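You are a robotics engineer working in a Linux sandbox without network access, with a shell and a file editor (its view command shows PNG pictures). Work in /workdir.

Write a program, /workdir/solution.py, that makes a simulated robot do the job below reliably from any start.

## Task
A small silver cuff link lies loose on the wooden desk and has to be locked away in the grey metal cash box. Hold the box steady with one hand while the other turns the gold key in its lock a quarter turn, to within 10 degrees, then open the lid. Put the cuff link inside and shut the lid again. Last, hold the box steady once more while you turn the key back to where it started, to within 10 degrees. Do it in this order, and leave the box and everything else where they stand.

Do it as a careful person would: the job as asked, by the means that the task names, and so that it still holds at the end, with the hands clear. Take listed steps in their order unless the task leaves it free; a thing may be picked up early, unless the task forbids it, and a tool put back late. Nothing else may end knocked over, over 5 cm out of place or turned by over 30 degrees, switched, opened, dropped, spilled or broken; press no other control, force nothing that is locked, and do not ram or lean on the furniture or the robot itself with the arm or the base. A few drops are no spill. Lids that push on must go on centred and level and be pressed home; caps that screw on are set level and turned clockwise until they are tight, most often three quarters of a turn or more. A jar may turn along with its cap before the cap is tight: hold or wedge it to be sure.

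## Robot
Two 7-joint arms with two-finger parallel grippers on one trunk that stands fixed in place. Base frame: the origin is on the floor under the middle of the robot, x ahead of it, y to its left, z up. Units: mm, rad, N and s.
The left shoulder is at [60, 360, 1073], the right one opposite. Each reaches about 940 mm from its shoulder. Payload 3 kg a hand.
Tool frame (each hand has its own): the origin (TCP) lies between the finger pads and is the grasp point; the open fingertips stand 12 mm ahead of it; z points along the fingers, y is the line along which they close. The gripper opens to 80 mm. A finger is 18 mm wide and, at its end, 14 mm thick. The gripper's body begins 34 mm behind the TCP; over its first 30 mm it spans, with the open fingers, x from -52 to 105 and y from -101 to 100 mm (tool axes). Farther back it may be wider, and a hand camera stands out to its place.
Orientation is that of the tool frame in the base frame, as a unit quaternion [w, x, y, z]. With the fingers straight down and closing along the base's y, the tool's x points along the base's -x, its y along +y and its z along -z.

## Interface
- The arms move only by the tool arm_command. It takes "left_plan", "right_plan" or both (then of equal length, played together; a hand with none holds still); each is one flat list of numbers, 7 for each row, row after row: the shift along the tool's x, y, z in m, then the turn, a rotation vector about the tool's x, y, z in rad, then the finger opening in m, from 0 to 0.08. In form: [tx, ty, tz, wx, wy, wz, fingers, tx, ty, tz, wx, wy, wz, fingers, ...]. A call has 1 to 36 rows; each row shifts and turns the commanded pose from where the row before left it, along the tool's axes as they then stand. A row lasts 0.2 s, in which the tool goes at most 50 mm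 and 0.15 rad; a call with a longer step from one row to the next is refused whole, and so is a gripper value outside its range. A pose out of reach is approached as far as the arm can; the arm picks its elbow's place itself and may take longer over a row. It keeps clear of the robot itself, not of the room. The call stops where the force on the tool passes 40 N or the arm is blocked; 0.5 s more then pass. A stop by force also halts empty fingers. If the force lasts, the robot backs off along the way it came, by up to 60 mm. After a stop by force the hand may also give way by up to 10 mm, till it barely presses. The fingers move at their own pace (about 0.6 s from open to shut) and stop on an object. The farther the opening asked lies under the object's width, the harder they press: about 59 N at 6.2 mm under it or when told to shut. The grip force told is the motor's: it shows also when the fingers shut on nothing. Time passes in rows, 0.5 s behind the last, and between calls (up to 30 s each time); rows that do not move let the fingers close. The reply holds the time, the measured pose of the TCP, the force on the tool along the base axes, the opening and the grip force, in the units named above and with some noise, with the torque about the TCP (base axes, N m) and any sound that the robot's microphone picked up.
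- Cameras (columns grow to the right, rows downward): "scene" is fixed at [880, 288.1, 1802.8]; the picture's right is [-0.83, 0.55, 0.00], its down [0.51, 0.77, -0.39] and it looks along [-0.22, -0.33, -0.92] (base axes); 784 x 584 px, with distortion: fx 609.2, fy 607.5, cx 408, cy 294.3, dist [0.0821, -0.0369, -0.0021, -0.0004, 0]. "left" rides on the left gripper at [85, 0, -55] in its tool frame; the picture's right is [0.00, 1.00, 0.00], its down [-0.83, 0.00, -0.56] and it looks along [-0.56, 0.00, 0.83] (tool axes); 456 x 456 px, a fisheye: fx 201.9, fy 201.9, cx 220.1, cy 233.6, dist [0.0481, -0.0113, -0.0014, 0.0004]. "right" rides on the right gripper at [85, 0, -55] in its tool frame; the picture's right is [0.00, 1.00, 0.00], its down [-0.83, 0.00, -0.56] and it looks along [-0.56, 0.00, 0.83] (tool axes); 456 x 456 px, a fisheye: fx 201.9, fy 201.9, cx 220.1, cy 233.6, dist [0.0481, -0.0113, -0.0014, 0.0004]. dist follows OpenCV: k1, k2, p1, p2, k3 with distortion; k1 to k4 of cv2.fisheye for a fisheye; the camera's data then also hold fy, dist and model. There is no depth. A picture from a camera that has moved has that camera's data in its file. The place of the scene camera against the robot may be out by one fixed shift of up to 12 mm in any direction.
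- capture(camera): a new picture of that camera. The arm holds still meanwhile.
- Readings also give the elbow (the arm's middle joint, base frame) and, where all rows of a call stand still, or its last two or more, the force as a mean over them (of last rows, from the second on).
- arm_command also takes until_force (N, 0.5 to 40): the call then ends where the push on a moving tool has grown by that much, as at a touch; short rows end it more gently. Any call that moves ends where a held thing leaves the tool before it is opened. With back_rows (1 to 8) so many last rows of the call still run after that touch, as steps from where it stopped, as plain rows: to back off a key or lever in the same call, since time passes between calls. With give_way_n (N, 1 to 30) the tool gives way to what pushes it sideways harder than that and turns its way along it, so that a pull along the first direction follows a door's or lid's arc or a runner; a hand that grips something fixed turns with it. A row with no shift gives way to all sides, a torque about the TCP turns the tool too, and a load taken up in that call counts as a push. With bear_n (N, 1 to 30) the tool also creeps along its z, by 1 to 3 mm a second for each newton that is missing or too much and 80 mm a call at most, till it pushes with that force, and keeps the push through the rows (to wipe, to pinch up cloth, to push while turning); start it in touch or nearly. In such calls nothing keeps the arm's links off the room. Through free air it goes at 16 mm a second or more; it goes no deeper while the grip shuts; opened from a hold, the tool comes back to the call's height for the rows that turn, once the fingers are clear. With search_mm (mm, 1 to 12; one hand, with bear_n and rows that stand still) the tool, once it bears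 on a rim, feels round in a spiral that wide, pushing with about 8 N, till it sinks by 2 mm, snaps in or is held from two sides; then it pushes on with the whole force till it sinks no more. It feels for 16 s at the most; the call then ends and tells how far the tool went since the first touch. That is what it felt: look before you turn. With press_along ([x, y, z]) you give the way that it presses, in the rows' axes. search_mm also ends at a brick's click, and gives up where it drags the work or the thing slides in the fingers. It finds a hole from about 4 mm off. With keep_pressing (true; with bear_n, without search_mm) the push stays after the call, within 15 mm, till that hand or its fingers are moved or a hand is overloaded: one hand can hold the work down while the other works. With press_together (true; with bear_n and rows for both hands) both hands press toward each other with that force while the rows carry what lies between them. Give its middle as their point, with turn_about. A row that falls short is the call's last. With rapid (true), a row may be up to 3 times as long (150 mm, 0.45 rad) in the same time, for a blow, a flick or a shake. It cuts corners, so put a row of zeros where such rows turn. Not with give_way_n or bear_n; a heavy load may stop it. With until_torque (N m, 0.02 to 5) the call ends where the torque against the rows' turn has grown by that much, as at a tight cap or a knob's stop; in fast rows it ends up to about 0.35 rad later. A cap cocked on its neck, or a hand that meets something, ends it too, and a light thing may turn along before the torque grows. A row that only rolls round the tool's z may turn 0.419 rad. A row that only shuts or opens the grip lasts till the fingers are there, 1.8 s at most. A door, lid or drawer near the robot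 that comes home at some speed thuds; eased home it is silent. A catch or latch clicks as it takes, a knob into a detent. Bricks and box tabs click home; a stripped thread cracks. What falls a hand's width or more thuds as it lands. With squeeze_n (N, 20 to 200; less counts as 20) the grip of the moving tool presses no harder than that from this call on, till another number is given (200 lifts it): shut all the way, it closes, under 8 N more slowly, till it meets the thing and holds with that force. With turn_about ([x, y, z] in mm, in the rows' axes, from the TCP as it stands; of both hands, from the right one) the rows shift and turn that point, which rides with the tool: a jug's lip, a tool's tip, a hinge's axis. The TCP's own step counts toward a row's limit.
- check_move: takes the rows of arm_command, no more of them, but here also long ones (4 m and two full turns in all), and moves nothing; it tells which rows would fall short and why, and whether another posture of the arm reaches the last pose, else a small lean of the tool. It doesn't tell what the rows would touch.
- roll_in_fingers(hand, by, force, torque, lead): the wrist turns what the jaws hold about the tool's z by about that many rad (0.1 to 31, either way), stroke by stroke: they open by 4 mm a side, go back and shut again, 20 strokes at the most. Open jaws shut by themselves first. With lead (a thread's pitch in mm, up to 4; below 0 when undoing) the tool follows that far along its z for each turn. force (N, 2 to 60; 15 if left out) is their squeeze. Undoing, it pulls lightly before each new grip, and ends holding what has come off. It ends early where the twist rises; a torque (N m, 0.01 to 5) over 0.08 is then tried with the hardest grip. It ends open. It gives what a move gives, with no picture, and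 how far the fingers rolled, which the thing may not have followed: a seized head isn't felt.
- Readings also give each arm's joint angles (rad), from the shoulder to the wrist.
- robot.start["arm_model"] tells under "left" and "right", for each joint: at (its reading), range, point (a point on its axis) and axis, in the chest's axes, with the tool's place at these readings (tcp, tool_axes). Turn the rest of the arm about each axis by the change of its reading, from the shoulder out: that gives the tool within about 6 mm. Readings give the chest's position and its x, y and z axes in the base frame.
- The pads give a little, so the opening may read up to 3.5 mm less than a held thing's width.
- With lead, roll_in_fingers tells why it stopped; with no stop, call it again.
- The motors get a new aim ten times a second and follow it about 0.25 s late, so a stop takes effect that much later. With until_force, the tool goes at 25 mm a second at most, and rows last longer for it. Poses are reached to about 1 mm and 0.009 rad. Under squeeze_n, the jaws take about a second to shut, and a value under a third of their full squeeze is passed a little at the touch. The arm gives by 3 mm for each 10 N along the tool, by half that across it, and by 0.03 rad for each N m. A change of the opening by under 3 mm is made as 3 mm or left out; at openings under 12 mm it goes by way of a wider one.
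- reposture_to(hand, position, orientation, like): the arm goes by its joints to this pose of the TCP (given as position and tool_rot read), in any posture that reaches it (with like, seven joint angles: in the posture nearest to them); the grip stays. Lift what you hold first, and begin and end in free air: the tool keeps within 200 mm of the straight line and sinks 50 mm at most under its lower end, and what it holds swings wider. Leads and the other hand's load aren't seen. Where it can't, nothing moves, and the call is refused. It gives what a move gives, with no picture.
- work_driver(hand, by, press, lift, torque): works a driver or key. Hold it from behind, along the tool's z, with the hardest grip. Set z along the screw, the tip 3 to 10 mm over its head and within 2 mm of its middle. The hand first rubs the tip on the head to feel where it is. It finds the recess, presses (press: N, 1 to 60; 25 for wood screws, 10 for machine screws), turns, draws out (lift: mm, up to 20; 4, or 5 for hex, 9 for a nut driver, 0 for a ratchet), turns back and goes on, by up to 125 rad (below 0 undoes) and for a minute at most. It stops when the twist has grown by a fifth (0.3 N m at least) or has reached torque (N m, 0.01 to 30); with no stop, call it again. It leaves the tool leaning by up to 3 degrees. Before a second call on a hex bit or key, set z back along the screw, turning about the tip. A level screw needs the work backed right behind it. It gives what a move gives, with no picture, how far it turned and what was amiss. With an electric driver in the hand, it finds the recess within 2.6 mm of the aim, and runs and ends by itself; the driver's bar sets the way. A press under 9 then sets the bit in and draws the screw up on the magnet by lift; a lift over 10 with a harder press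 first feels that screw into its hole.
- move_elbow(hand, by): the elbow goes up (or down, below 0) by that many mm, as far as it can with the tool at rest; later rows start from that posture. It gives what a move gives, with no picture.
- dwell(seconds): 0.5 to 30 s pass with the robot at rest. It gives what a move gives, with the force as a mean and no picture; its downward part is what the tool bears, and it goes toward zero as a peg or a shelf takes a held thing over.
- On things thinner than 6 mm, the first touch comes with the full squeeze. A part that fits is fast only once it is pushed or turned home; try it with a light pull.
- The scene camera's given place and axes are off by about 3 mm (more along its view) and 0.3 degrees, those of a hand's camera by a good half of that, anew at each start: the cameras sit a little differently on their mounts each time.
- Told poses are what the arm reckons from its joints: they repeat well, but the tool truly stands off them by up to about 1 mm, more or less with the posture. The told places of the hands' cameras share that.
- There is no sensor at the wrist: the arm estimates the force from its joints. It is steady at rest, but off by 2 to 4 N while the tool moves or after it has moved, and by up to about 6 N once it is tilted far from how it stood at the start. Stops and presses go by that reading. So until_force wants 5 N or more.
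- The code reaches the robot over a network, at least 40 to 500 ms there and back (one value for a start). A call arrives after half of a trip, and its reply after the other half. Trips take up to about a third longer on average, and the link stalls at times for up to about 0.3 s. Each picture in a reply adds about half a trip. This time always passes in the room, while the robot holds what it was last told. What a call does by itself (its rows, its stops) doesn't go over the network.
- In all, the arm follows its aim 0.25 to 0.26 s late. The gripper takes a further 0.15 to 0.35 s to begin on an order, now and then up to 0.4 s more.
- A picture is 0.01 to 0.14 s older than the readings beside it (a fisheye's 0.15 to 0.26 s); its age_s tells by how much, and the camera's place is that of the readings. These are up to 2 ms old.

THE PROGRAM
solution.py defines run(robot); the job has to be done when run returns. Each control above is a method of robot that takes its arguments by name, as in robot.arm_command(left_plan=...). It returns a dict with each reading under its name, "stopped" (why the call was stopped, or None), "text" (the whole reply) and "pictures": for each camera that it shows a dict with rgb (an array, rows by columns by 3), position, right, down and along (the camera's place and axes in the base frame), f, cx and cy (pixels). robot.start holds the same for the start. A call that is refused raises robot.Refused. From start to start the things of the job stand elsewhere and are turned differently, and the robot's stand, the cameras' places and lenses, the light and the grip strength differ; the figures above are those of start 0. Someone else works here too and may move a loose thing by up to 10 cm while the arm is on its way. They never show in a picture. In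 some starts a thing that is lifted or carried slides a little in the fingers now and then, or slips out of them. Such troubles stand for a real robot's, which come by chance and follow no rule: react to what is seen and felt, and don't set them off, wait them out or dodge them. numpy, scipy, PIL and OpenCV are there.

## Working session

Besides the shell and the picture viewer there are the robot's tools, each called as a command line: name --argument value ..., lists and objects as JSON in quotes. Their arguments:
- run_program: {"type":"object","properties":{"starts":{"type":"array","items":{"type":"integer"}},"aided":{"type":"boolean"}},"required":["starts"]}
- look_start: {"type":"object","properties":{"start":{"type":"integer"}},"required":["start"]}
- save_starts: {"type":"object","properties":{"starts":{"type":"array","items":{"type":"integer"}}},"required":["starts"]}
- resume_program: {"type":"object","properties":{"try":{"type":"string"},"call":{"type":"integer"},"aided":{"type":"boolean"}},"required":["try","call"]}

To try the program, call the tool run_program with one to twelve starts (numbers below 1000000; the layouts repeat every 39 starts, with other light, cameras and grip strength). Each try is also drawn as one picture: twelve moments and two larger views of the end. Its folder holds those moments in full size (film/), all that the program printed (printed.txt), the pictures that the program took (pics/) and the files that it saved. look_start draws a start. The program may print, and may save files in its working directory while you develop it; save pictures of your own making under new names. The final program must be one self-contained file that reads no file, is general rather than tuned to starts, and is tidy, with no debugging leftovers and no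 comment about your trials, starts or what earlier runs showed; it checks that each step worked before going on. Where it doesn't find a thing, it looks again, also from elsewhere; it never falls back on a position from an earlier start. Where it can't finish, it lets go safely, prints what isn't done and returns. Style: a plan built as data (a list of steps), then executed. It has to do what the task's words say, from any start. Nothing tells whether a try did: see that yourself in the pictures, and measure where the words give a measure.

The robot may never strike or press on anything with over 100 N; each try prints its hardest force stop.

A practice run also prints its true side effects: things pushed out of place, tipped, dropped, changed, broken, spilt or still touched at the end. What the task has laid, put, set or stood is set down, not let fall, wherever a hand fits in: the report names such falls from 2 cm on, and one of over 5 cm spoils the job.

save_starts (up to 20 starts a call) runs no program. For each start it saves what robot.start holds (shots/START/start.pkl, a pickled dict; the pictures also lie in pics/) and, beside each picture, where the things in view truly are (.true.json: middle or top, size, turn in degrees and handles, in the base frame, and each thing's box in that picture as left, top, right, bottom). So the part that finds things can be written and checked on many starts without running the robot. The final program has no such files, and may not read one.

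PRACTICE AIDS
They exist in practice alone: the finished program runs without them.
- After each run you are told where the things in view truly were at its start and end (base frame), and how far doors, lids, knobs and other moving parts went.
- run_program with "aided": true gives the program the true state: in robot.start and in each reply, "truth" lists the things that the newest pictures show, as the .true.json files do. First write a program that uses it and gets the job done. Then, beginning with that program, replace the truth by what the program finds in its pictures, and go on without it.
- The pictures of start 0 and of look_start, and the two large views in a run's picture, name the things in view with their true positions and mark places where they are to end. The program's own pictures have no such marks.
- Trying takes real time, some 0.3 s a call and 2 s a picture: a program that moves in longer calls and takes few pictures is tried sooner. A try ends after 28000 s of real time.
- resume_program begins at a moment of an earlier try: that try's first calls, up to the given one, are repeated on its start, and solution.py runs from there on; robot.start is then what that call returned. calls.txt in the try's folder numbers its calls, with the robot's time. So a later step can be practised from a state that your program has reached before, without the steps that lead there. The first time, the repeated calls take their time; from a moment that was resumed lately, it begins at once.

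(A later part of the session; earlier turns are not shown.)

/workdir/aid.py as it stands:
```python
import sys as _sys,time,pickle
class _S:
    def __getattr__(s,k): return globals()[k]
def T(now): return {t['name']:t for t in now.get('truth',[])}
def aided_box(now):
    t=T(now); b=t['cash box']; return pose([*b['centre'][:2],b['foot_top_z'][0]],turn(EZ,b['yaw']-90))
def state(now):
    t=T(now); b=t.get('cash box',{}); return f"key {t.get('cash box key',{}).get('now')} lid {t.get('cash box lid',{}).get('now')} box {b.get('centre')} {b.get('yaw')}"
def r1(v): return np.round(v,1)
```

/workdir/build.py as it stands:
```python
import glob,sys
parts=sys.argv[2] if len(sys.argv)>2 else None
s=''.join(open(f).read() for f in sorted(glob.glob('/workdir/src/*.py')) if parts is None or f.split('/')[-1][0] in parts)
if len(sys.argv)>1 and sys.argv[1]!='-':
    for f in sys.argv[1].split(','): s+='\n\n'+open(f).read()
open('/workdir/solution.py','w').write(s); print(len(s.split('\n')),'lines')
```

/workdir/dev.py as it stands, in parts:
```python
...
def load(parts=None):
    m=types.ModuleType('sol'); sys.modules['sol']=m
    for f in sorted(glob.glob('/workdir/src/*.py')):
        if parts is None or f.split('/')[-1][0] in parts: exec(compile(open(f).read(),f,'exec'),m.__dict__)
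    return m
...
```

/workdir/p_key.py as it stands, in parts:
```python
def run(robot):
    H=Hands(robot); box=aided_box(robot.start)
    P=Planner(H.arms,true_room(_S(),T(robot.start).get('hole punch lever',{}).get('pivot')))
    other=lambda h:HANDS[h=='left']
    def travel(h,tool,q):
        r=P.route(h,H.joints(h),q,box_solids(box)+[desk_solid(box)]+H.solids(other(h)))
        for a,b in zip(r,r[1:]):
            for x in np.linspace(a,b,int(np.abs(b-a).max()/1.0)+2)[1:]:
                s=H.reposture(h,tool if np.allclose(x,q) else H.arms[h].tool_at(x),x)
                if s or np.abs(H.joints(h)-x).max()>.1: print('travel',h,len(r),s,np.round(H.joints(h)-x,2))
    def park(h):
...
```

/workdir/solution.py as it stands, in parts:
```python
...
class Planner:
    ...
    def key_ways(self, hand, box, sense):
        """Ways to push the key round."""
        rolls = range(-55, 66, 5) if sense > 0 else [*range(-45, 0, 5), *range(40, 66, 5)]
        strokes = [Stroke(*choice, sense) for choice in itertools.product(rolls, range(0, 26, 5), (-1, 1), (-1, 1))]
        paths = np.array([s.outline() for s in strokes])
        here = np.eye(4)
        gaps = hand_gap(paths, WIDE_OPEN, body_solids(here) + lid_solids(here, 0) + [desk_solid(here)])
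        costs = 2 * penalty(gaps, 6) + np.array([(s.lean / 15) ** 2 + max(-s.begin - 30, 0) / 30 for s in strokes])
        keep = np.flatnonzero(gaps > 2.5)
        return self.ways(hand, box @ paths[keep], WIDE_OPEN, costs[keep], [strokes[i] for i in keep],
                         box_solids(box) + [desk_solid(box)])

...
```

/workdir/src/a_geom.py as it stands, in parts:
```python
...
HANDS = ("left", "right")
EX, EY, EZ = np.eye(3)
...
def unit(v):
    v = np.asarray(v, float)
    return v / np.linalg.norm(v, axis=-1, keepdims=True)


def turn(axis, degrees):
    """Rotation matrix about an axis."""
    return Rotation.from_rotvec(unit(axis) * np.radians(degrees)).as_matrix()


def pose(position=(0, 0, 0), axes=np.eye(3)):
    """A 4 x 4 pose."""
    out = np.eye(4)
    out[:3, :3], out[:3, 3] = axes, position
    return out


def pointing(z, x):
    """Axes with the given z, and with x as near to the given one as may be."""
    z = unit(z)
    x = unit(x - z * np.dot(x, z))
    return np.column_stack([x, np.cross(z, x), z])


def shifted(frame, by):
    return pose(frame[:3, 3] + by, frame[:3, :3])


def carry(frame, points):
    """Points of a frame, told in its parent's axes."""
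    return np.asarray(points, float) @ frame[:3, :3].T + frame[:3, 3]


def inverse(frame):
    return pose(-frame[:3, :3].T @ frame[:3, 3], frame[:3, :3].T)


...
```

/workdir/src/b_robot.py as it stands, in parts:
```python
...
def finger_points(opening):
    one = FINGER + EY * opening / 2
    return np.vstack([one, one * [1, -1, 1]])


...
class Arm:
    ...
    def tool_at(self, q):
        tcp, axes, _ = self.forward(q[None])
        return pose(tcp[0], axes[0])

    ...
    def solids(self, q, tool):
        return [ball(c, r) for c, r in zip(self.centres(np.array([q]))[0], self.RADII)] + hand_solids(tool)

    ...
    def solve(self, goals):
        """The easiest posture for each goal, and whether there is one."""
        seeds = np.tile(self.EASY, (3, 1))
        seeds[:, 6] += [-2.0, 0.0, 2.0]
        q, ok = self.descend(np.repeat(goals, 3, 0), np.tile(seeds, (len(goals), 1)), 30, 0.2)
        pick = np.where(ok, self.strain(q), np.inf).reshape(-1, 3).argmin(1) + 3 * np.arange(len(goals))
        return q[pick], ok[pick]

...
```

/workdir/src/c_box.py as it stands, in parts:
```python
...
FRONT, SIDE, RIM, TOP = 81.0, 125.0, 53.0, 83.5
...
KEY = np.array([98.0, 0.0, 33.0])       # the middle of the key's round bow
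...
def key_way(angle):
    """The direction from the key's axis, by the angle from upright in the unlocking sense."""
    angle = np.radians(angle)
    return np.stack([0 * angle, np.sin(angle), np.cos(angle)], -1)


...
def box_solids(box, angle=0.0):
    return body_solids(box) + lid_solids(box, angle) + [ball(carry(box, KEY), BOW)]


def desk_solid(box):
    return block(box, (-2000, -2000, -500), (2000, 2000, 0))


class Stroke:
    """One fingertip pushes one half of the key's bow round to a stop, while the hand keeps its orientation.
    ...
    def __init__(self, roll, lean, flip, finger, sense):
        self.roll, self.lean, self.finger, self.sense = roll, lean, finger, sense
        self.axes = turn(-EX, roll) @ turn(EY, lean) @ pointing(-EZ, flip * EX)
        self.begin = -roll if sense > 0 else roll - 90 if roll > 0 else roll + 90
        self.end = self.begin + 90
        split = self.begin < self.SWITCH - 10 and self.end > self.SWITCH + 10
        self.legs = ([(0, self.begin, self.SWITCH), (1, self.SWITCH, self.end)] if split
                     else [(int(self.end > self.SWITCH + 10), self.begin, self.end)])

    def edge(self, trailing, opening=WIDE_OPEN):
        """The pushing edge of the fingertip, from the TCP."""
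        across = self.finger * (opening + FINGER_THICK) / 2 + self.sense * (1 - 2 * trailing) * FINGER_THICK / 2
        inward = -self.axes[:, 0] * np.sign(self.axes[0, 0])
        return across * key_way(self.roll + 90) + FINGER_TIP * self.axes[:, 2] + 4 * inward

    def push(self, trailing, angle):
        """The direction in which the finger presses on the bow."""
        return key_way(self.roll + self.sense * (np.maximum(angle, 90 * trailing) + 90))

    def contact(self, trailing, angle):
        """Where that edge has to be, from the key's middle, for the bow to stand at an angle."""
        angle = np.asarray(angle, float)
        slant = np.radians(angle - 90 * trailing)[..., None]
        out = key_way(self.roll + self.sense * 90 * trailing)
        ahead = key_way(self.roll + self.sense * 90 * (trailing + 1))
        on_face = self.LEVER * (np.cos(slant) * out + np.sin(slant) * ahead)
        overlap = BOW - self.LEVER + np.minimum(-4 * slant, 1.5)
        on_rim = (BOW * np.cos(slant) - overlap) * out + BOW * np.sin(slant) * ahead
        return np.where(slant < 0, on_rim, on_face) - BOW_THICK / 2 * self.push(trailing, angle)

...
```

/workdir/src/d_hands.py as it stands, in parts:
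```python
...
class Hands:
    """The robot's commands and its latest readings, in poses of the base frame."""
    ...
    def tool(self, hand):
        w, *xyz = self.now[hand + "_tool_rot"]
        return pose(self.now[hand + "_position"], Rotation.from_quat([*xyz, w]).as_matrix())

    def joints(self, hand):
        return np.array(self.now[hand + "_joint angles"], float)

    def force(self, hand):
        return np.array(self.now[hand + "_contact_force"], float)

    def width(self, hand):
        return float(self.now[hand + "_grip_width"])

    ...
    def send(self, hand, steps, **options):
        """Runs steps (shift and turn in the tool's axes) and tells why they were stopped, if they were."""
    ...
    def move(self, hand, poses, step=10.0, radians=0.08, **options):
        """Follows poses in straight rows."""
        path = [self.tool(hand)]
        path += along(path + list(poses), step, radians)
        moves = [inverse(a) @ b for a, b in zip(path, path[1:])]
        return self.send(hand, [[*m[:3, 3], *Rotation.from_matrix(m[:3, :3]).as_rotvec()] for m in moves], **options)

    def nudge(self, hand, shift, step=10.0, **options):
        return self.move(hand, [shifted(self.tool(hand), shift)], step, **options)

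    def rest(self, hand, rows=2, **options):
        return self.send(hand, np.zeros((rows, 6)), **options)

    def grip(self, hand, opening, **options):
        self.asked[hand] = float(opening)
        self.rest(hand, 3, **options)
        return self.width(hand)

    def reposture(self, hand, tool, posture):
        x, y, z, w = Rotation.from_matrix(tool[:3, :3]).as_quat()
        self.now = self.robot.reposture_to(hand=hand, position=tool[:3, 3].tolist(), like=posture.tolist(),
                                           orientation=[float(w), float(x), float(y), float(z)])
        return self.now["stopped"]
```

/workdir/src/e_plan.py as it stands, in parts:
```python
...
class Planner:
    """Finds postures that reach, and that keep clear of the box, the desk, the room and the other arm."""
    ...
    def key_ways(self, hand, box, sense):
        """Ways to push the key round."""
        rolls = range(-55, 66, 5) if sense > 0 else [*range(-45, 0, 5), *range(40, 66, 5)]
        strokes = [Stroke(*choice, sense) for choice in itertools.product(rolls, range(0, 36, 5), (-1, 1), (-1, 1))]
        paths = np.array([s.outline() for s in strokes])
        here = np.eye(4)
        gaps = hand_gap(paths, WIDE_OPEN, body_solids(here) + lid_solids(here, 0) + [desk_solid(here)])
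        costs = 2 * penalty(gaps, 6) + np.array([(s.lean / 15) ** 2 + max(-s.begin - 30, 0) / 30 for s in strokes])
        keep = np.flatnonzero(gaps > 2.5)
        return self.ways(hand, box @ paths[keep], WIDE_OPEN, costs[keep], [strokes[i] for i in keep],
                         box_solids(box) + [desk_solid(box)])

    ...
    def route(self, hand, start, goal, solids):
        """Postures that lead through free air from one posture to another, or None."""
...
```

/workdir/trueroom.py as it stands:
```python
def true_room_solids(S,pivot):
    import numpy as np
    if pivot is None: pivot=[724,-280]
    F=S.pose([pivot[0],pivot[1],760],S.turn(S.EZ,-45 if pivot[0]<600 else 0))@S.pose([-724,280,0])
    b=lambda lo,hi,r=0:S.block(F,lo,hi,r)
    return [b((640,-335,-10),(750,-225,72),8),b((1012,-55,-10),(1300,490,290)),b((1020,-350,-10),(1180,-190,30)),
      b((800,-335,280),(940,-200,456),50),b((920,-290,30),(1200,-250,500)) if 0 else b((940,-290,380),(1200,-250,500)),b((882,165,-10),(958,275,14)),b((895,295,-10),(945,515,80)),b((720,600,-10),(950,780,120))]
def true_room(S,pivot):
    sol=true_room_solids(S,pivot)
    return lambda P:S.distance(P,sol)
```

```bash
cd /workdir; cat >> aid.py <<'E'
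class Dev:
    def __init__(s,robot):
        s.robot=robot; s.H=Hands(robot); s.box=aided_box(robot.start)
        s.P=Planner(s.H.arms,true_room(_S(),T(robot.start).get('hole punch lever',{}).get('pivot'))); s.lid=0
    def travel(s,h,tool,q=None):
        H=s.H
        if q is None:
            q,ok=H.arms[h].solve(tool[None]); q=q[0]; assert ok[0]
        r=s.P.route(h,H.joints(h),q,box_solids(s.box,s.lid)+[desk_solid(s.box)]*s.desk+H.solids(HANDS[h=='left']))
        for a,b in zip(r,r[1:]):
            for x in np.linspace(a,b,int(np.abs(b-a).max()/1.0)+2)[1:]:
                st=H.reposture(h,tool if np.allclose(x,q) else H.arms[h].tool_at(x),x)
                if st or np.abs(H.joints(h)-x).max()>.1: print('travel',h,len(r),st,np.round(H.joints(h)-x,2))
    desk=1
    def park(s,h): s.travel(h,pose((430,330 if h=='left' else -330,1120),pointing(-EZ,-EX)))
    def press(s,G,n=28):
        H=s.H; R=H.tool(G)[:3,:3]; inward=unit((H.arms[G].shoulder-s.box[:3,3])*[1,1,0])
        H.rest(G,6,bear_n=n,keep_pressing=True,press_along=(R.T@unit(-EZ+.3*inward)).tolist())
    def key(s): return T(s.H.now)['cash box key']['now']
    def F(s,h): return s.H.force(h)@s.box[:3,:3]
    def at(s,h): return (inverse(s.box)@s.H.tool(h))[:3,3]
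    def moved(s):
        m=inverse(s.box)@aided_box(s.H.now); return f"({m[0,3]:.0f},{m[1,3]:.0f},{np.degrees(m[1,0]):.0f}d)"
E
cat > p_fric.py <<'E'
def run(robot):
    D=Dev(robot); H=D.H; h='right'
    D.park('left'); D.desk=0
    def face(ph,X=103): return D.box@pose((X,0,33),turn(-EX,ph)@pointing(-EX,EZ))
    H.grip(h,20); D.travel(h,face(0,170)); H.move(h,[face(0)],8); H.grip(h,0); H.move(h,[face(50)],8); H.grip(h,20); H.move(h,[face(50,170)])
    print('key',D.key()); H.grip(h,80)
    s=Stroke(0,5,1,-1,1); D.travel(h,D.box@s.tool(1,58,3,50)); H.move(h,[D.box@pose(s.tool(1,70,0,0)[:3,3]+[0,-2,5],s.axes)],5)
    f0=D.F(h); out=[]
    for i in range(22):
        H.nudge(h,-.8*EZ); F=D.F(h)-f0; out.append(f"{D.key():.0f}:{F[1]:.0f},{F[2]:.0f}")
        if np.linalg.norm(F)>33: break
    print(*out,D.moved()); H.nudge(h,60*EZ); D.desk=1
    for name,w,axes,at,d in (('open',80,pointing(-EZ,EX),(25,0),1),('shut',0,pointing(-EZ,EX),(25,0),-1),('shut tilt',0,turn(EY,30)@pointing(-EZ,-EX),(25,0),1),
            ('open tilt',80,turn(EY,30)@pointing(-EZ,-EX),(25,0),-1),('shut side',0,turn(EX,15)@pointing(-EZ,-EX),(25,0),1),('inner',80,turn(EX,15)@pointing(-EZ,-EX),(25,-125),1)):
        D.box=aided_box(H.now); H.grip(h,w)
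        t=D.box@pose((*at,TOP-(finger_points(w)@axes[2]).min()-(24 if name=='inner' else 0)),axes)
        D.travel(h,shifted(t,60*EZ)); H.move(h,[shifted(t,8*EZ)]); H.nudge(h,-20*EZ,2,until_force=6); D.press(h); p0=D.at(h); out=[str(r1(D.F(h)))]
        for i in range(7):
            R=H.tool(h)[:3,:3]; H.send(h,[[*(R.T@D.box[:3,1]*d*1.5),0,0,0]]); F=D.F(h); out.append(f"{(D.at(h)-p0)[1]*d:.1f}:{-F[1]*d:.0f},{F[2]:.0f}{D.moved()}")
        print(name,*out); H.nudge(h,60*EZ)
E
python3 build.py trueroom.py,aid.py,p_fric.py
```

```text
619 lines
```

run_program --starts '[32]' --aided true

```text
start 32: the program ran to its end; ended at 160 s after 127 calls; force stops 5, the hardest at 55 N; side effects: none; picture: runs/013_start32/film.png
truly, at the start (base frame, mm): cash box middle [664.0, 6.0, 787.0], turned -61.0 degrees; cash box key middle [579.0, -41.0, 793.0], turned to 0.0 degrees (shut 0.0, open 90.0); cash box lid middle [662.0, 5.0, 837.0], turned to -0.0 degrees (shut 0.0, open 105.0); cuff link middle [638.0, 443.0, 768.0], turned 63.0 degrees; hole punch lever middle [635.0, -280.0, 818.0], turned to -0.0 degrees (shut 0.0, open 16.0); gift receipt card middle [710.0, 200.0, 760.0], turned -93.0 degrees; invoice card middle [710.0, 345.0, 760.0], turned -86.0 degrees
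truly, at the end (base frame, mm): cash box middle [662.0, -9.0, 787.0], turned -60.0 degrees; cash box key middle [578.0, -58.0, 793.0], turned to 18.5 degrees (shut 0.0, open 90.0); cash box lid middle [660.0, -10.0, 836.0], turned to -0.0 degrees (shut 0.0, open 105.0); cuff link middle [638.0, 443.0, 768.0], turned 63.0 degrees; gift receipt card middle [710.0, 200.0, 760.0], turned -93.0 degrees; invoice card middle [710.0, 345.0, 760.0], turned -86.0 degrees; ink pad middle [870.0, 220.0, 767.0], turned -90.0 degrees; hole punch lever middle [635.0, -280.0, 818.0], turned to -0.0 degrees (shut 0.0, open 16.0); hole punch middle [645.0, -280.0, 779.0], turned -90.0 degrees; donated stamp middle [870.0, 320.0, 800.0], turned -90.0 degrees; top drawer middle [718.0, -130.0, 538.0], slid to 0.0 (shut 0.0, open 315.0)
truly, parts that move: cash box key turns from 0 (shut) to 90 (open) degrees: 0 at the start, 0 to 18.5 on the way, 18.5 at the end; cash box lid turns from 0 (shut) to 105 (open) degrees: -0 at the start, -0 to -0 on the way, -0 at the end; hole punch lever turns from 0 (shut) to 16 (open) degrees: -0 at the start, -0 to -0 on the way, -0 at the end; top drawer slides from 0 (shut) to 315 (open) mm: 0 at the start, 0 to 0 on the way, 0 at the end; second drawer slides from 0 (shut) to 315 (open) mm: 0 at the start, 0 to 0 on the way, 0 at the end; blocks drawer slides from 0 (shut) to 150 (open) mm: 0 at the start, 0 to 0 on the way, 0 at the end; slides drawer slides from 0 (shut) to 150 (open) mm: 0 at the start, 0 to 0 on the way, 0 at the end; stamps drawer slides from 0 (shut) to 150 (open) mm: 0 at the start, 0 to 0 on the way, 0 at the end
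travel right 3 None [-0.16  0.    0.17 -0.   -0.01  0.01  0.  ]
key 18.4
travel right 4 stopped (right hand): the force on the tool passed its limit at 47 N (the readings are from after the stop); the commanded pose is now the measured one [-0.64 -0.56  0.3  -0.59 -0.26 -0.17 -0.87]
travel right 4 stopped (right hand): the force on the tool passed its limit at 40 N (the readings are from after the stop); the commanded pose is now the measured one [-0.09 -0.17 -0.05 -0.27 -1.06  0.07 -0.26]
18:-0,1 18:-0,2 18:-0,3 18:-0,5 18:-0,6 18:-0,7 18:0,8 18:0,9 18:0,10 18:0,10 18:2,12 18:2,12 18:-0,13 18:1,13 18:1,14 18:1,17 18:1,17 18:1,19 18:1,19 18:1,21 18:1,22 18:2,23 (-2,5,0d)
open [-3.4 -0.4 27.2] 0.0:3,27(0,0,0d) 0.0:5,28(0,0,0d) 0.0:7,29(0,0,0d) 0.0:9,29(0,0,0d) 0.0:11,27(0,0,0d) 0.1:14,29(0,0,0d) 0.7:16,27(0,0,0d)
shut [ 0.1  0.6 28.7] -0.0:2,28(0,0,0d) 0.0:6,28(0,0,0d) 0.0:8,28(0,0,0d) 0.0:10,29(0,0,0d) 0.0:13,29(0,0,0d) 0.1:16,29(0,0,0d) 0.3:18,29(0,0,0d)
shut tilt [-4.4  2.  27.2] 0.0:0,27(0,0,0d) 0.0:2,27(0,0,0d) 0.1:4,27(0,0,0d) 0.1:8,27(0,0,0d) 0.1:10,27(0,0,0d) 0.2:12,27(0,0,0d) 0.2:14,26(0,0,0d)
open tilt [-5.6  1.7 28.4] -0.0:4,29(-0,-1,0d) 0.0:8,29(-0,-1,0d) 0.0:10,29(-0,-1,0d) 0.0:13,29(-0,-1,0d) 0.1:15,29(-0,-1,0d) 0.3:17,29(-0,-1,0d) 1.4:17,29(-0,-1,0d)
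shut side [-2.9  5.4 28.8] 0.0:-2,29(0,0,0d) 0.0:1,28(0,0,0d) 0.0:2,28(0,0,0d) 0.1:5,28(0,0,0d) 0.1:8,28(0,0,0d) 0.1:10,28(0,0,0d) 0.2:12,27(0,0,0d)
inner [-6.5  1.4 25.8] -0.1:1,26(0,0,0d) -0.1:2,26(0,0,0d) 0.0:4,26(0,0,0d) 0.1:7,25(0,0,0d) 0.3:10,25(0,0,0d) 0.4:11,25(0,0,0d) 1.3:13,25(0,0,0d)
```

```bash
cd /workdir
python3 - <<'E'
s=open('src/c_box.py').read()
a=s.index("        split = self.begin"); b=s.index("    def edge(")
s=s[:a]+'''        if self.begin >= 25 or self.end <= 75:
            self.legs = [(int(self.begin >= 25), self.begin, self.end)]
        else:
            self.legs = [(0, self.begin, self.SWITCH), (1, self.SWITCH, self.end)]

'''+s[b:]
s=s.replace("np.minimum(-4 * slant, 1.5)","np.minimum(-3 * slant, 3.0)")
open('src/c_box.py','w').write(s)
s=open('src/e_plan.py').read()
s=s.replace("range(0, 36, 5)","range(0, 26, 5)")
s=s.replace("np.array([(s.lean / 15) ** 2 + max(-s.begin - 30, 0) / 30 for s in strokes])","np.array([(s.lean / 15) ** 2 + s.awkward() for s in strokes])")
open('src/e_plan.py','w').write(s)
s=open('src/c_box.py').read()
s=s.replace("    def edge(",'''    def awkward(self):
        """A cost for strokes that need more force, or that lift the box rather than press it down."""
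        slant = self.begin - 90 * self.legs[0][0]
        return max(-slant - 40, 0) / 30 + 0.8 * (len(self.legs) - 1) + 1.5 * (self.sense < 0 < self.roll)

    def edge(''')
open('src/c_box.py','w').write(s)
E
cat > p_key.py <<'E'
def lean_on(D,G,want):
    H=D.H
    for i in range(8):
        err=want+H.force(G)
        if np.linalg.norm(err)<2: break
        H.nudge(G,np.clip(.35*err,-4,4),2)
def run(robot):
    D=Dev(robot); H=D.H; box=D.box; R=box[:3,:3]
    for sense in (1,-1):
        k,hd=D.P.key(box,sense); s=k.detail; K,G=k.hand,hd.hand
        print('plan',K,s.roll,s.lean,s.finger,s.legs,r1((inverse(box)@hd.path[-1])[:3,3]))
        D.park(K); D.park(G)
        H.grip(G,80); H.grip(K,80); D.travel(G,hd.path[0],hd.postures[0]); D.travel(K,k.path[0],k.postures[0])
        H.move(G,[shifted(hd.path[1],8*EZ)]); H.nudge(G,-20*EZ,2,until_force=6)
        side=np.sign(s.push(0,s.begin if sense>0 else s.end)[1]) if 0 else (-1 if sense<0<s.roll else 1)
        lean_on(D,G,-30*EZ); lean_on(D,G,R@[0,-9*side,-30])
        t0=H.now[G+'_ft_torque'][2]
        H.send(G,[[0,0,0,*(H.tool(G)[:3,:3].T@EZ*-side*.03)]])
        print('hold',r1(D.F(G)),'tz',t0,H.now[G+'_ft_torque'][2],D.moved()); g0=H.tool(G)
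        for leg,a,b in s.legs:
            H.move(K,[box@s.tool(leg,a,4,0)],5)
            H.move(K,[box@s.tool(leg,a,2,0)],5); f0=D.F(K)
            last=b==s.end; angs=np.arange(a-20,b+40,1.); path=s.contact(leg,angs); out=[]
            for it in range(60):
                e=D.at(K)+s.edge(leg,H.width(K))-KEY
                i=np.linalg.norm((path-e)[:,1:],axis=1).argmin(); F=f0-D.F(K); ang=angs[i]
                normal=s.roll+sense*(max(ang,90*leg)+90); tang=s.roll+sense*(ang+90)
                wrap=lambda x:(x+180)%360-180
                want=tang+np.clip(wrap(180-tang),-18,18); want=normal+np.clip(wrap(want-normal),-22,22)
                n,m=key_way(want),key_way(want+90)
                err=(path[i]-e)@key_way(normal+90); err=np.sign(err)*max(abs(err)-.4,0)
                f=np.linalg.norm(F)
                if it%2==0 or f>30: out.append(f"{ang-s.begin:.0f}/{D.key():.0f}:{(path[i]-e)@key_way(normal+90):.1f},{F[1]:.0f},{F[2]:.0f}")
                if ang>=b+(12 if last else 0) or f>33: break
                d=n*(2 if f<8 else 1.3)+m*np.clip(.35*(np.clip(6*err,-.6*f-3,.6*f+3)-F@m),-3,3)+EX*np.clip(-.25*F[0]*(f>6)-.3*e[0],-2,2)
                st=H.nudge(K,R@d,2)
                if st: print(st[:80]); break
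            print(*out); print('  end',it,r1(F),'hold',r1(D.F(G)),'key',D.key(),D.moved())
            for j in range(6):
                F=f0-D.F(K)
                if np.linalg.norm(F)<5: break
                H.nudge(K,-R@F*.3,3)
            H.nudge(K,R@(-4*s.push(leg,ang)),3)
            if not last: H.nudge(K,-10*H.tool(K)[:3,2]); H.move(K,[box@s.tool(1,b,4,4)],3)
        H.nudge(K,-45*H.tool(K)[:3,2]); H.send(G,[[0,0,0,*(H.tool(G)[:3,:3].T@EZ*side*.03)]]); lean_on(D,G,-8*EZ); H.nudge(G,60*EZ); print('after',D.key(),D.moved())
        if D.key()<80: break
E
python3 build.py trueroom.py,aid.py,p_key.py
```

```text
651 lines
```

run_program --starts '[1,11]' --aided true

```text
start 1: the program ran to its end; ended at 152 s after 128 calls; force stops 0; side effects: none; picture: runs/014_start1/film.png
truly, at the start (base frame, mm): cash box middle [775.0, -13.0, 786.0], turned 7.0 degrees; cash box key middle [788.0, -110.0, 793.0], turned to 0.0 degrees (shut 0.0, open 90.0); cash box lid middle [775.0, -15.0, 836.0], turned to -0.0 degrees (shut 0.0, open 105.0); cuff link middle [668.0, 479.0, 768.0], turned -55.0 degrees; hole punch lever middle [685.0, -280.0, 818.0], turned to -0.0 degrees (shut 0.0, open 16.0); hole punch middle [695.0, -280.0, 779.0], turned -90.0 degrees
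truly, at the end (base frame, mm): cash box middle [779.0, -11.0, 787.0], turned 9.0 degrees; cash box key middle [794.0, -108.0, 793.0], turned to 80.1 degrees (shut 0.0, open 90.0); cash box lid middle [779.0, -13.0, 836.0], turned to -0.0 degrees (shut 0.0, open 105.0); cuff link middle [668.0, 479.0, 768.0], turned -55.0 degrees; hole punch lever middle [685.0, -280.0, 818.0], turned to -0.0 degrees (shut 0.0, open 16.0); hole punch middle [695.0, -280.0, 779.0], turned -90.0 degrees; desk lamp middle [991.0, -270.0, 988.0], turned -90.0 degrees; gift receipt card middle [760.0, 200.0, 760.0], turned -93.0 degrees; top drawer middle [768.0, -130.0, 538.0], slid to 0.0 (shut 0.0, open 315.0); stamps drawer middle [1112.0, 18.0, 801.0], slid to 0.0 (shut 0.0, open 150.0); blocks drawer middle [1112.0, 18.0, 896.0], slid to 0.0 (shut 0.0, open 150.0); slides drawer middle [1112.0, 18.0, 991.0], slid to 0.0 (shut 0.0, open 150.0); ink pad middle [920.0, 220.0, 767.0], turned -90.0 degrees; slide box middle [1127.0, 21.0, 993.0], turned -91.0 degrees; second drawer middle [768.0, -130.0, 442.0], slid to 0.0 (shut 0.0, open 315.0); thread spool middle [1082.0, 151.0, 986.0], turned -87.0 degrees
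truly, parts that move: cash box key turns from 0 (shut) to 90 (open) degrees: 0 at the start, 0 to 80.4 on the way, 80.1 at the end; cash box lid turns from 0 (shut) to 105 (open) degrees: -0 at the start, -0 to -0 on the way, -0 at the end; hole punch lever turns from 0 (shut) to 16 (open) degrees: -0 at the start, -0 to -0 on the way, -0 at the end; blocks drawer slides from 0 (shut) to 150 (open) mm: 0 at the start, 0 to 0 on the way, 0 at the end; slides drawer slides from 0 (shut) to 150 (open) mm: 0 at the start, 0 to 0 on the way, 0 at the end; stamps drawer slides from 0 (shut) to 150 (open) mm: 0 at the start, 0 to 0 on the way, 0 at the end; old cards drawer slides from 0 (shut) to 150 (open) mm: 0 at the start, 0 to 0 on the way, 0 at the end; thread drawer slides from 0 (shut) to 150 (open) mm: 0 at the start, 0 to 0 on the way, 0 at the end
plan right -45 10 -1 [(1, 45, 135)] [25.  40.  98.3]
hold [ 0.6 -0.5 30.8] tz -0.11 -0.02 (0,0,0d)
-5/0:0.9,0,0 3/0:-0.5,2,0 9/0:-1.3,10,-2 12/0:-1.6,15,-2 23/10:-1.8,15,-4 33/17:-1.8,16,-6 47/29:-2.0,16,-9 52/29:-2.0,17,-12 57/31:-1.9,18,-16 57/32:-1.8,16,-19 61/36:-1.7,14,-24 61/37:-1.8,12,-26 67/38:-1.6,14,-28 66/40:-1.7,12,-29 107/80:1.7,-7,-18
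  end 26 [  2.   -6.9 -18. ] hold [ 0.8 -0.9 30.2] key 80.2 (0,0,0d)
after 80.4 (0,0,0d)
plan right -25 15 -1 [(1, 65, 155)] [ 25.  -40.   98.3]
hold [ 0.5 -0.9 30.2] tz -0.06 0.03 (0,0,0d)
-6/80:-1.2,0,0 4/80:0.2,0,-5 8/80:-0.4,2,-8 49/80:-1.4,1,-0 65/80:-2.0,8,0 71/80:-3.1,15,0 85/80:-3.3,17,2 104/80:-2.2,13,5
  end 14 [ 1.1 12.8  5.2] hold [ 0.8 -3.  26.3] key 80.0 (-1,4,2d)
after 80.1 (-1,4,2d)

start 11: the program ran to its end; ended at 83 s after 61 calls; force stops 0; side effects: none; picture: runs/014_start11/film.png
truly, at the start (base frame, mm): cash box middle [764.0, 24.0, 786.0], turned -178.0 degrees; cash box key middle [761.0, 122.0, 793.0], turned to 0.0 degrees (shut 0.0, open 90.0); cash box lid middle [764.0, 27.0, 836.0], turned to -0.0 degrees (shut 0.0, open 105.0); cuff link middle [696.0, 385.0, 768.0], turned 87.0 degrees; hole punch lever middle [685.0, -280.0, 818.0], turned to -0.0 degrees (shut 0.0, open 16.0); hole punch middle [695.0, -280.0, 779.0], turned -90.0 degrees
truly, at the end (base frame, mm): cash box middle [764.0, 24.0, 787.0], turned -178.0 degrees; cash box key middle [761.0, 122.0, 793.0], turned to 26.8 degrees (shut 0.0, open 90.0); cash box lid middle [764.0, 27.0, 836.0], turned to -0.0 degrees (shut 0.0, open 105.0); cuff link middle [696.0, 385.0, 768.0], turned 87.0 degrees; gift receipt card middle [760.0, 200.0, 760.0], turned -93.0 degrees; ink pad middle [920.0, 220.0, 767.0], turned -90.0 degrees; invoice card middle [760.0, 345.0, 760.0], turned -86.0 degrees; donated stamp middle [920.0, 320.0, 800.0], turned -90.0 degrees; paid stamp middle [920.0, 405.0, 800.0], turned -90.0 degrees; thread spool middle [1080.0, 118.0, 986.0], turned -98.0 degrees; thread spool middle [1082.0, 151.0, 986.0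], turned -87.0 degrees; thread spool middle [1079.0, 188.0, 986.0], turned -96.0 degrees; old cards drawer middle [1111.0, 153.0, 896.0], slid to 0.0 (shut 0.0, open 150.0); spare drawer middle [1111.0, 153.0, 801.0], slid to 0.0 (shut 0.0, open 150.0); thread drawer middle [1111.0, 153.0, 991.0], slid to 0.0 (shut 0.0, open 150.0); hole punch lever middle [685.0, -280.0, 818.0], turned to -0.0 degrees (shut 0.0, open 16.0)
truly, parts that move: cash box key turns from 0 (shut) to 90 (open) degrees: 0 at the start, 0 to 26.8 on the way, 26.8 at the end; cash box lid turns from 0 (shut) to 105 (open) degrees: -0 at the start, -0 to -0 on the way, -0 at the end; hole punch lever turns from 0 (shut) to 16 (open) degrees: -0 at the start, -0 to -0 on the way, -0 at the end; blocks drawer slides from 0 (shut) to 150 (open) mm: -0 at the start, -0 to -0 on the way, -0 at the end; top drawer slides from 0 (shut) to 315 (open) mm: 0 at the start, 0 to 0 on the way, 0 at the end; slides drawer slides from 0 (shut) to 150 (open) mm: 0 at the start, 0 to 0 on the way, 0 at the end; stamps drawer slides from 0 (shut) to 150 (open) mm: 0 at the start, 0 to 0 on the way, 0 at the end; old cards drawer slides from 0 (shut) to 150 (open) mm: 0 at the start, 0 to 0 on the way, 0 at the end
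plan left 20 10 1 [(0, -20, 70)] [25.  40.  98.3]
hold [-1.8  5.1 29.3] tz 0.17 0.53 (0,0,0d)
-12/0:1.0,0,0 -5/0:-1.0,2,-0 1/0:-0.9,9,1 3/0:-0.9,13,-0 5/0:-1.0,17,-3 9/0:-1.0,19,-4 12/2:-1.3,23,-6 23/10:-1.8,22,-8 33/16:-1.4,22,-12 32/24:-1.5,25,-14 42/26:-1.7,21,-19 45/26:-1.7,21,-21 46/26:-1.7,21,-24 47/27:-1.7,21,-25 47/27:-1.9,20,-27
  end 25 [ -1.5  20.4 -26.7] hold [-1.7  5.3 29.2] key 26.6 (0,0,0d)
after 26.8 (0,0,0d)
```

```bash
cd /workdir
python3 - <<'E'
s=open('p_key.py').read()
s=s.replace("e=D.at(K)+s.edge(leg,H.width(K))-KEY","e=carry(inverse(box)@H.tool(K),s.axes.T@s.edge(leg,H.width(K)))-KEY")
s=s.replace("print('  end',it,","print('  end',it,H.width(K),r1(Rotation.from_matrix((inverse(box)@H.tool(K))[:3,:3]@s.axes.T).as_rotvec()*57.3),")
open('p_key.py','w').write(s)
E
python3 build.py trueroom.py,aid.py,p_key.py
```

```text
651 lines
```

run_program --starts '[1,11]' --aided true

```text
start 1: the program ran to its end; ended at 86 s after 79 calls; force stops 0; side effects: none; picture: runs/015_start1/film.png
truly, at the start (base frame, mm): cash box middle [775.0, -13.0, 786.0], turned 7.0 degrees; cash box key middle [788.0, -110.0, 793.0], turned to 0.0 degrees (shut 0.0, open 90.0); cash box lid middle [775.0, -15.0, 836.0], turned to -0.0 degrees (shut 0.0, open 105.0); cuff link middle [668.0, 479.0, 768.0], turned -55.0 degrees; hole punch lever middle [685.0, -280.0, 818.0], turned to -0.0 degrees (shut 0.0, open 16.0); hole punch middle [695.0, -280.0, 779.0], turned -90.0 degrees
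truly, at the end (base frame, mm): cash box middle [775.0, -13.0, 787.0], turned 7.0 degrees; cash box key middle [788.0, -110.0, 793.0], turned to 42.5 degrees (shut 0.0, open 90.0); cash box lid middle [775.0, -15.0, 836.0], turned to -0.0 degrees (shut 0.0, open 105.0); cuff link middle [668.0, 479.0, 768.0], turned -55.0 degrees; hole punch lever middle [685.0, -280.0, 818.0], turned to -0.0 degrees (shut 0.0, open 16.0); hole punch middle [695.0, -280.0, 779.0], turned -90.0 degrees; desk lamp middle [991.0, -270.0, 988.0], turned -90.0 degrees; gift receipt card middle [760.0, 200.0, 760.0], turned -93.0 degrees; ink pad middle [920.0, 220.0, 767.0], turned -90.0 degrees; blocks drawer middle [1112.0, 18.0, 896.0], slid to 0.0 (shut 0.0, open 150.0); top drawer middle [768.0, -130.0, 538.0], slid to 0.0 (shut 0.0, open 315.0); slides drawer middle [1112.0, 18.0, 991.0], slid to 0.0 (shut 0.0, open 150.0); stamps drawer middle [1112.0, 18.0, 801.0], slid to 0.0 (shut 0.0, open 150.0); slide box middle [1127.0, 21.0, 993.0], turned -91.0 degrees; thread spool middle [1082.0, 151.0, 986.0], turned -87.0 degrees; thread spool middle [1079.0, 188.0, 986.0], turned -96.0 degrees
truly, parts that move: cash box key turns from 0 (shut) to 90 (open) degrees: 0 at the start, 0 to 42.5 on the way, 42.5 at the end; cash box lid turns from 0 (shut) to 105 (open) degrees: -0 at the start, -0 to -0 on the way, -0 at the end; hole punch lever turns from 0 (shut) to 16 (open) degrees: -0 at the start, -0 to -0 on the way, -0 at the end; blocks drawer slides from 0 (shut) to 150 (open) mm: 0 at the start, 0 to 0 on the way, 0 at the end; slides drawer slides from 0 (shut) to 150 (open) mm: 0 at the start, 0 to 0 on the way, 0 at the end; stamps drawer slides from 0 (shut) to 150 (open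) mm: 0 at the start, 0 to 0 on the way, 0 at the end; old cards drawer slides from 0 (shut) to 150 (open) mm: 0 at the start, 0 to 0 on the way, 0 at the end; thread drawer slides from 0 (shut) to 150 (open) mm: 0 at the start, 0 to 0 on the way, 0 at the end
plan right -45 10 -1 [(1, 45, 135)] [25.  40.  98.3]
hold [ 1.1 -1.6 30.1] tz 0.04 0.1 (0,0,0d)
-2/0:0.4,0,0 5/0:-0.3,4,-1 7/0:-0.7,11,-3 10/1:-0.8,16,-5 20/11:-0.8,16,-6 28/20:-1.3,17,-10 38/29:-1.5,17,-12 43/32:-1.6,18,-15 82/37:2.9,-1,-13 91/37:1.8,-8,-12 93/37:1.6,-7,-17 95/37:1.2,-7,-19 94/37:1.1,-2,-23 96/38:0.9,-2,-26 99/38:0.6,-2,-28 94/42:2.7,-5,-30 96/42:2.4,-11,-31 97/42:2.3,-11,-32
  end 31 76.6 [ 0.7  0.7 -0. ] [  0.8 -11.2 -31.7] hold [ 0.7 -1.1 29.3] key 42.4 (0,0,0d)
after 42.5 (0,0,0d)

start 11: the program ran to its end; ended at 87 s after 63 calls; force stops 0; side effects: none; picture: runs/015_start11/film.png
truly, at the start (base frame, mm): cash box middle [764.0, 24.0, 786.0], turned -178.0 degrees; cash box key middle [761.0, 122.0, 793.0], turned to 0.0 degrees (shut 0.0, open 90.0); cash box lid middle [764.0, 27.0, 836.0], turned to -0.0 degrees (shut 0.0, open 105.0); cuff link middle [696.0, 385.0, 768.0], turned 87.0 degrees; hole punch lever middle [685.0, -280.0, 818.0], turned to -0.0 degrees (shut 0.0, open 16.0); hole punch middle [695.0, -280.0, 779.0], turned -90.0 degrees
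truly, at the end (base frame, mm): cash box middle [762.0, 24.0, 787.0], turned -178.0 degrees; cash box lid middle [762.0, 26.0, 836.0], turned to -0.0 degrees (shut 0.0, open 105.0); cuff link middle [696.0, 385.0, 768.0], turned 87.0 degrees; gift receipt card middle [760.0, 200.0, 760.0], turned -93.0 degrees; ink pad middle [920.0, 220.0, 767.0], turned -90.0 degrees; donated stamp middle [920.0, 320.0, 800.0], turned -90.0 degrees; invoice card middle [760.0, 345.0, 760.0], turned -86.0 degrees; thread spool middle [1080.0, 118.0, 986.0], turned -98.0 degrees; thread spool middle [1082.0, 151.0, 986.0], turned -87.0 degrees; paid stamp middle [920.0, 405.0, 800.0], turned -90.0 degrees; thread spool middle [1079.0, 188.0, 986.0], turned -96.0 degrees; old cards drawer middle [1111.0, 153.0, 896.0], slid to 0.0 (shut 0.0, open 150.0); spare drawer middle [1111.0, 153.0, 801.0], slid to 0.0 (shut 0.0, open 150.0); hole punch lever middle [685.0, -280.0, 818.0], turned to -0.0 degrees (shut 0.0, open 16.0); blocks drawer middle [1112.0, 18.0, 896.0], slid to -0.0 (shut 0.0, open 150.0); thread drawer middle [1111.0, 153.0, 991.0], slid to 0.0 (shut 0.0, open 150.0)
truly, parts that move: cash box key turns from 0 (shut) to 90 (open) degrees: 0 at the start, 0 to 0.9 on the way, 0.9 at the end; cash box lid turns from 0 (shut) to 105 (open) degrees: -0 at the start, -0 to -0 on the way, -0 at the end; hole punch lever turns from 0 (shut) to 16 (open) degrees: -0 at the start, -0 to -0 on the way, -0 at the end; blocks drawer slides from 0 (shut) to 150 (open) mm: -0 at the start, -0 to -0 on the way, -0 at the end; top drawer slides from 0 (shut) to 315 (open) mm: 0 at the start, 0 to 0 on the way, 0 at the end; slides drawer slides from 0 (shut) to 150 (open) mm: 0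 at the start, 0 to 0 on the way, 0 at the end; stamps drawer slides from 0 (shut) to 150 (open) mm: 0 at the start, 0 to 0 on the way, 0 at the end; old cards drawer slides from 0 (shut) to 150 (open) mm: 0 at the start, 0 to 0 on the way, 0 at the end
plan left 20 10 1 [(0, -20, 70)] [25.  40.  98.3]
hold [-1.7 -0.8 28.8] tz 0.21 0.33 (0,0,0d)
-10/0:1.0,0,0 -5/0:-1.0,5,3 -1/0:-1.4,13,3 9/0:-1.8,15,1 10/0:-1.9,17,1 24/0:-1.5,18,-3 26/0:-1.4,19,-6 27/0:-1.5,19,-10 31/0:-1.4,21,-13 34/1:-1.3,22,-16 37/1:-1.4,24,-19 36/1:-1.3,22,-22 38/1:-1.4,23,-23
  end 22 77.7 [-0.8  0.2  0.3] [ -0.6  23.3 -23.4] hold [-2.2 -0.8 29.2] key 0.8 (0,2,0d)
after 0.9 (0,2,0d)
```

```bash
cd /workdir; sed -n '26,64p' runs/015_start11/calls.txt | cut -c1-150; python3 -c "import mujoco" 2>&1 | tail -1
```

```text
26 43.8 s arm_command
27 45.5 s arm_command
28 46.7 s arm_command
29 47.9 s arm_command
30 49.1 s arm_command
31 50.3 s arm_command
32 51.3 s arm_command
33 52.3 s arm_command
34 53.2 s arm_command
35 54.3 s arm_command
36 55.3 s arm_command
37 56.3 s arm_command
38 57.3 s arm_command
39 58.3 s arm_command
40 59.3 s arm_command
41 60.3 s arm_command
42 61.3 s arm_command
43 62.3 s arm_command
44 63.3 s arm_command
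45 64.3 s arm_command
46 65.2 s arm_command
47 66.2 s arm_command
48 67.3 s arm_command
49 68.3 s arm_command
50 69.9 s arm_command
51 71.3 s arm_command
52 72.5 s arm_command
53 73.5 s arm_command
54 74.6 s arm_command
55 75.9 s arm_command
56 77.7 s arm_command
57 78.7 s arm_command
58 80.1 s arm_command
59 81.5 s arm_command
60 82.7 s arm_command
61 83.7 s arm_command
62 84.7 s arm_command
63 86.8 s arm_command
```

```bash
cd /workdir; cat > p_x.py <<'E'
def run(robot):
    H=Hands(robot); box=pose((764,24,760),turn(EZ,92)); K='left'; pics=[]
    s=Stroke(20,10,1,1,1)
    for i in range(5):
        r=robot.capture(camera=K); pics.append((r['pictures'][K],H.tool(K),H.width(K)))
        F=H.force(K); print(r1((inverse(box)@H.tool(K))[:3,3]),r1(F@box[:3,:3]),H.width(K),state(H.now))
        for j in range(2): H.nudge(K,F*.1+unit(F)*.5,3)
    pickle.dump(pics,open('p.pkl','wb'))
E
python3 build.py trueroom.py,aid.py,p_x.py
```

```text
613 lines
```

resume_program --try "015_start11" --call 49 --aided true

```text
start 11: the program ran to its end; ended at 81 s after 15 calls; force stops 0; side effects: cash box lid is still touched; cash box key is still touched; picture: runs/016_start11/film.png
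truly, at the start (base frame, mm): cash box middle [764.0, 24.0, 786.0], turned -178.0 degrees; cash box key middle [761.0, 122.0, 793.0], turned to 0.0 degrees (shut 0.0, open 90.0); cash box lid middle [764.0, 27.0, 836.0], turned to -0.0 degrees (shut 0.0, open 105.0); cuff link middle [696.0, 385.0, 768.0], turned 87.0 degrees; hole punch lever middle [685.0, -280.0, 818.0], turned to -0.0 degrees (shut 0.0, open 16.0); hole punch middle [695.0, -280.0, 779.0], turned -90.0 degrees
truly, at the end (base frame, mm): cash box middle [762.0, 24.0, 787.0], turned -178.0 degrees; cash box key middle [758.0, 122.0, 793.0], turned to 1.1 degrees (shut 0.0, open 90.0); cash box lid middle [762.0, 26.0, 836.0], turned to -0.0 degrees (shut 0.0, open 105.0); cuff link middle [696.0, 385.0, 768.0], turned 87.0 degrees; gift receipt card middle [760.0, 200.0, 760.0], turned -93.0 degrees; ink pad middle [920.0, 220.0, 767.0], turned -90.0 degrees; donated stamp middle [920.0, 320.0, 800.0], turned -90.0 degrees; invoice card middle [760.0, 345.0, 760.0], turned -86.0 degrees; paid stamp middle [920.0, 405.0, 800.0], turned -90.0 degrees; spare drawer middle [1111.0, 153.0, 801.0], slid to 0.0 (shut 0.0, open 150.0); old cards drawer middle [1111.0, 153.0, 896.0], slid to 0.0 (shut 0.0, open 150.0); thread spool middle [1080.0, 118.0, 986.0], turned -98.0 degrees; thread spool middle [1082.0, 151.0, 986.0], turned -87.0 degrees; thread spool middle [1079.0, 188.0, 986.0], turned -96.0 degrees; stamps drawer middle [1112.0, 18.0, 801.0], slid to 0.0 (shut 0.0, open 150.0); hole punch lever middle [685.0, -280.0, 818.0], turned to -0.0 degrees (shut 0.0, open 16.0)
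truly, parts that move: cash box key turns from 0 (shut) to 90 (open) degrees: 0 at the start, 0 to 1.1 on the way, 1.1 at the end; cash box lid turns from 0 (shut) to 105 (open) degrees: -0 at the start, -0 to -0 on the way, -0 at the end; hole punch lever turns from 0 (shut) to 16 (open) degrees: -0 at the start, -0 to -0 on the way, -0 at the end; blocks drawer slides from 0 (shut) to 150 (open) mm: -0 at the start, -0 to -0 on the way, -0 at the end; top drawer slides from 0 (shut) to 315 (open) mm: 0 at the start, 0 to 0 on the way, 0 at the end; slides drawer slides from 0 (shut) to 150 (open) mm: 0 at the start, 0 to 0 on the way, 0 at the end; stamps drawer slides from 0 (shut) to 150 (open) mm: 0 at the start, 0 to 0 on the way, 0 at the end; old cards drawer slides from 0 (shut) to 150 (open) mm: 0 at the start, 0 to 0 on the way, 0 at the end
[104.7 -41.9  69.2] [  1.7 -22.2  23.7] 77.7 key 0.8 lid -0.0 box [762.0, 24.0, 787.0] -178.0
[104.5 -43.3  69.1] [  1.2 -14.9  19.1] 78.3 key 0.9 lid -0.0 box [762.0, 24.0, 787.0] -178.0
[104.4 -44.5  69.3] [ 1.  -9.7 13.1] 79.0 key 1.0 lid -0.0 box [762.0, 24.0, 787.0] -178.0
[104.3 -45.5  69.3] [ 1.2 -4.6  9.3] 79.6 key 1.0 lid -0.0 box [762.0, 24.0, 787.0] -178.0
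[104.3 -45.6  69.4] [-0.3 -3.9  5.9] 79.6 key 1.1 lid -0.0 box [762.0, 24.0, 787.0] -178.0
```

```bash
cd /workdir; python3 -c "
import pickle,numpy as np,cv2
s=pickle.load(open('runs/016_start11/p.pkl','rb'))
ims=[cv2.resize(s[i][0]['rgb'][255:365,90:350],None,fx=5,fy=5,interpolation=cv2.INTER_CUBIC) for i in (0,4)]
for im in ims:
    for x in range(0,1300,50): cv2.line(im,(x,0),(x,549),(0,255,0),1) if x%100==0 else 0
cv2.imwrite('v/a.jpg',np.vstack(ims)[:,:,::-1],[1,90])
"
```

```text
(no output)
```

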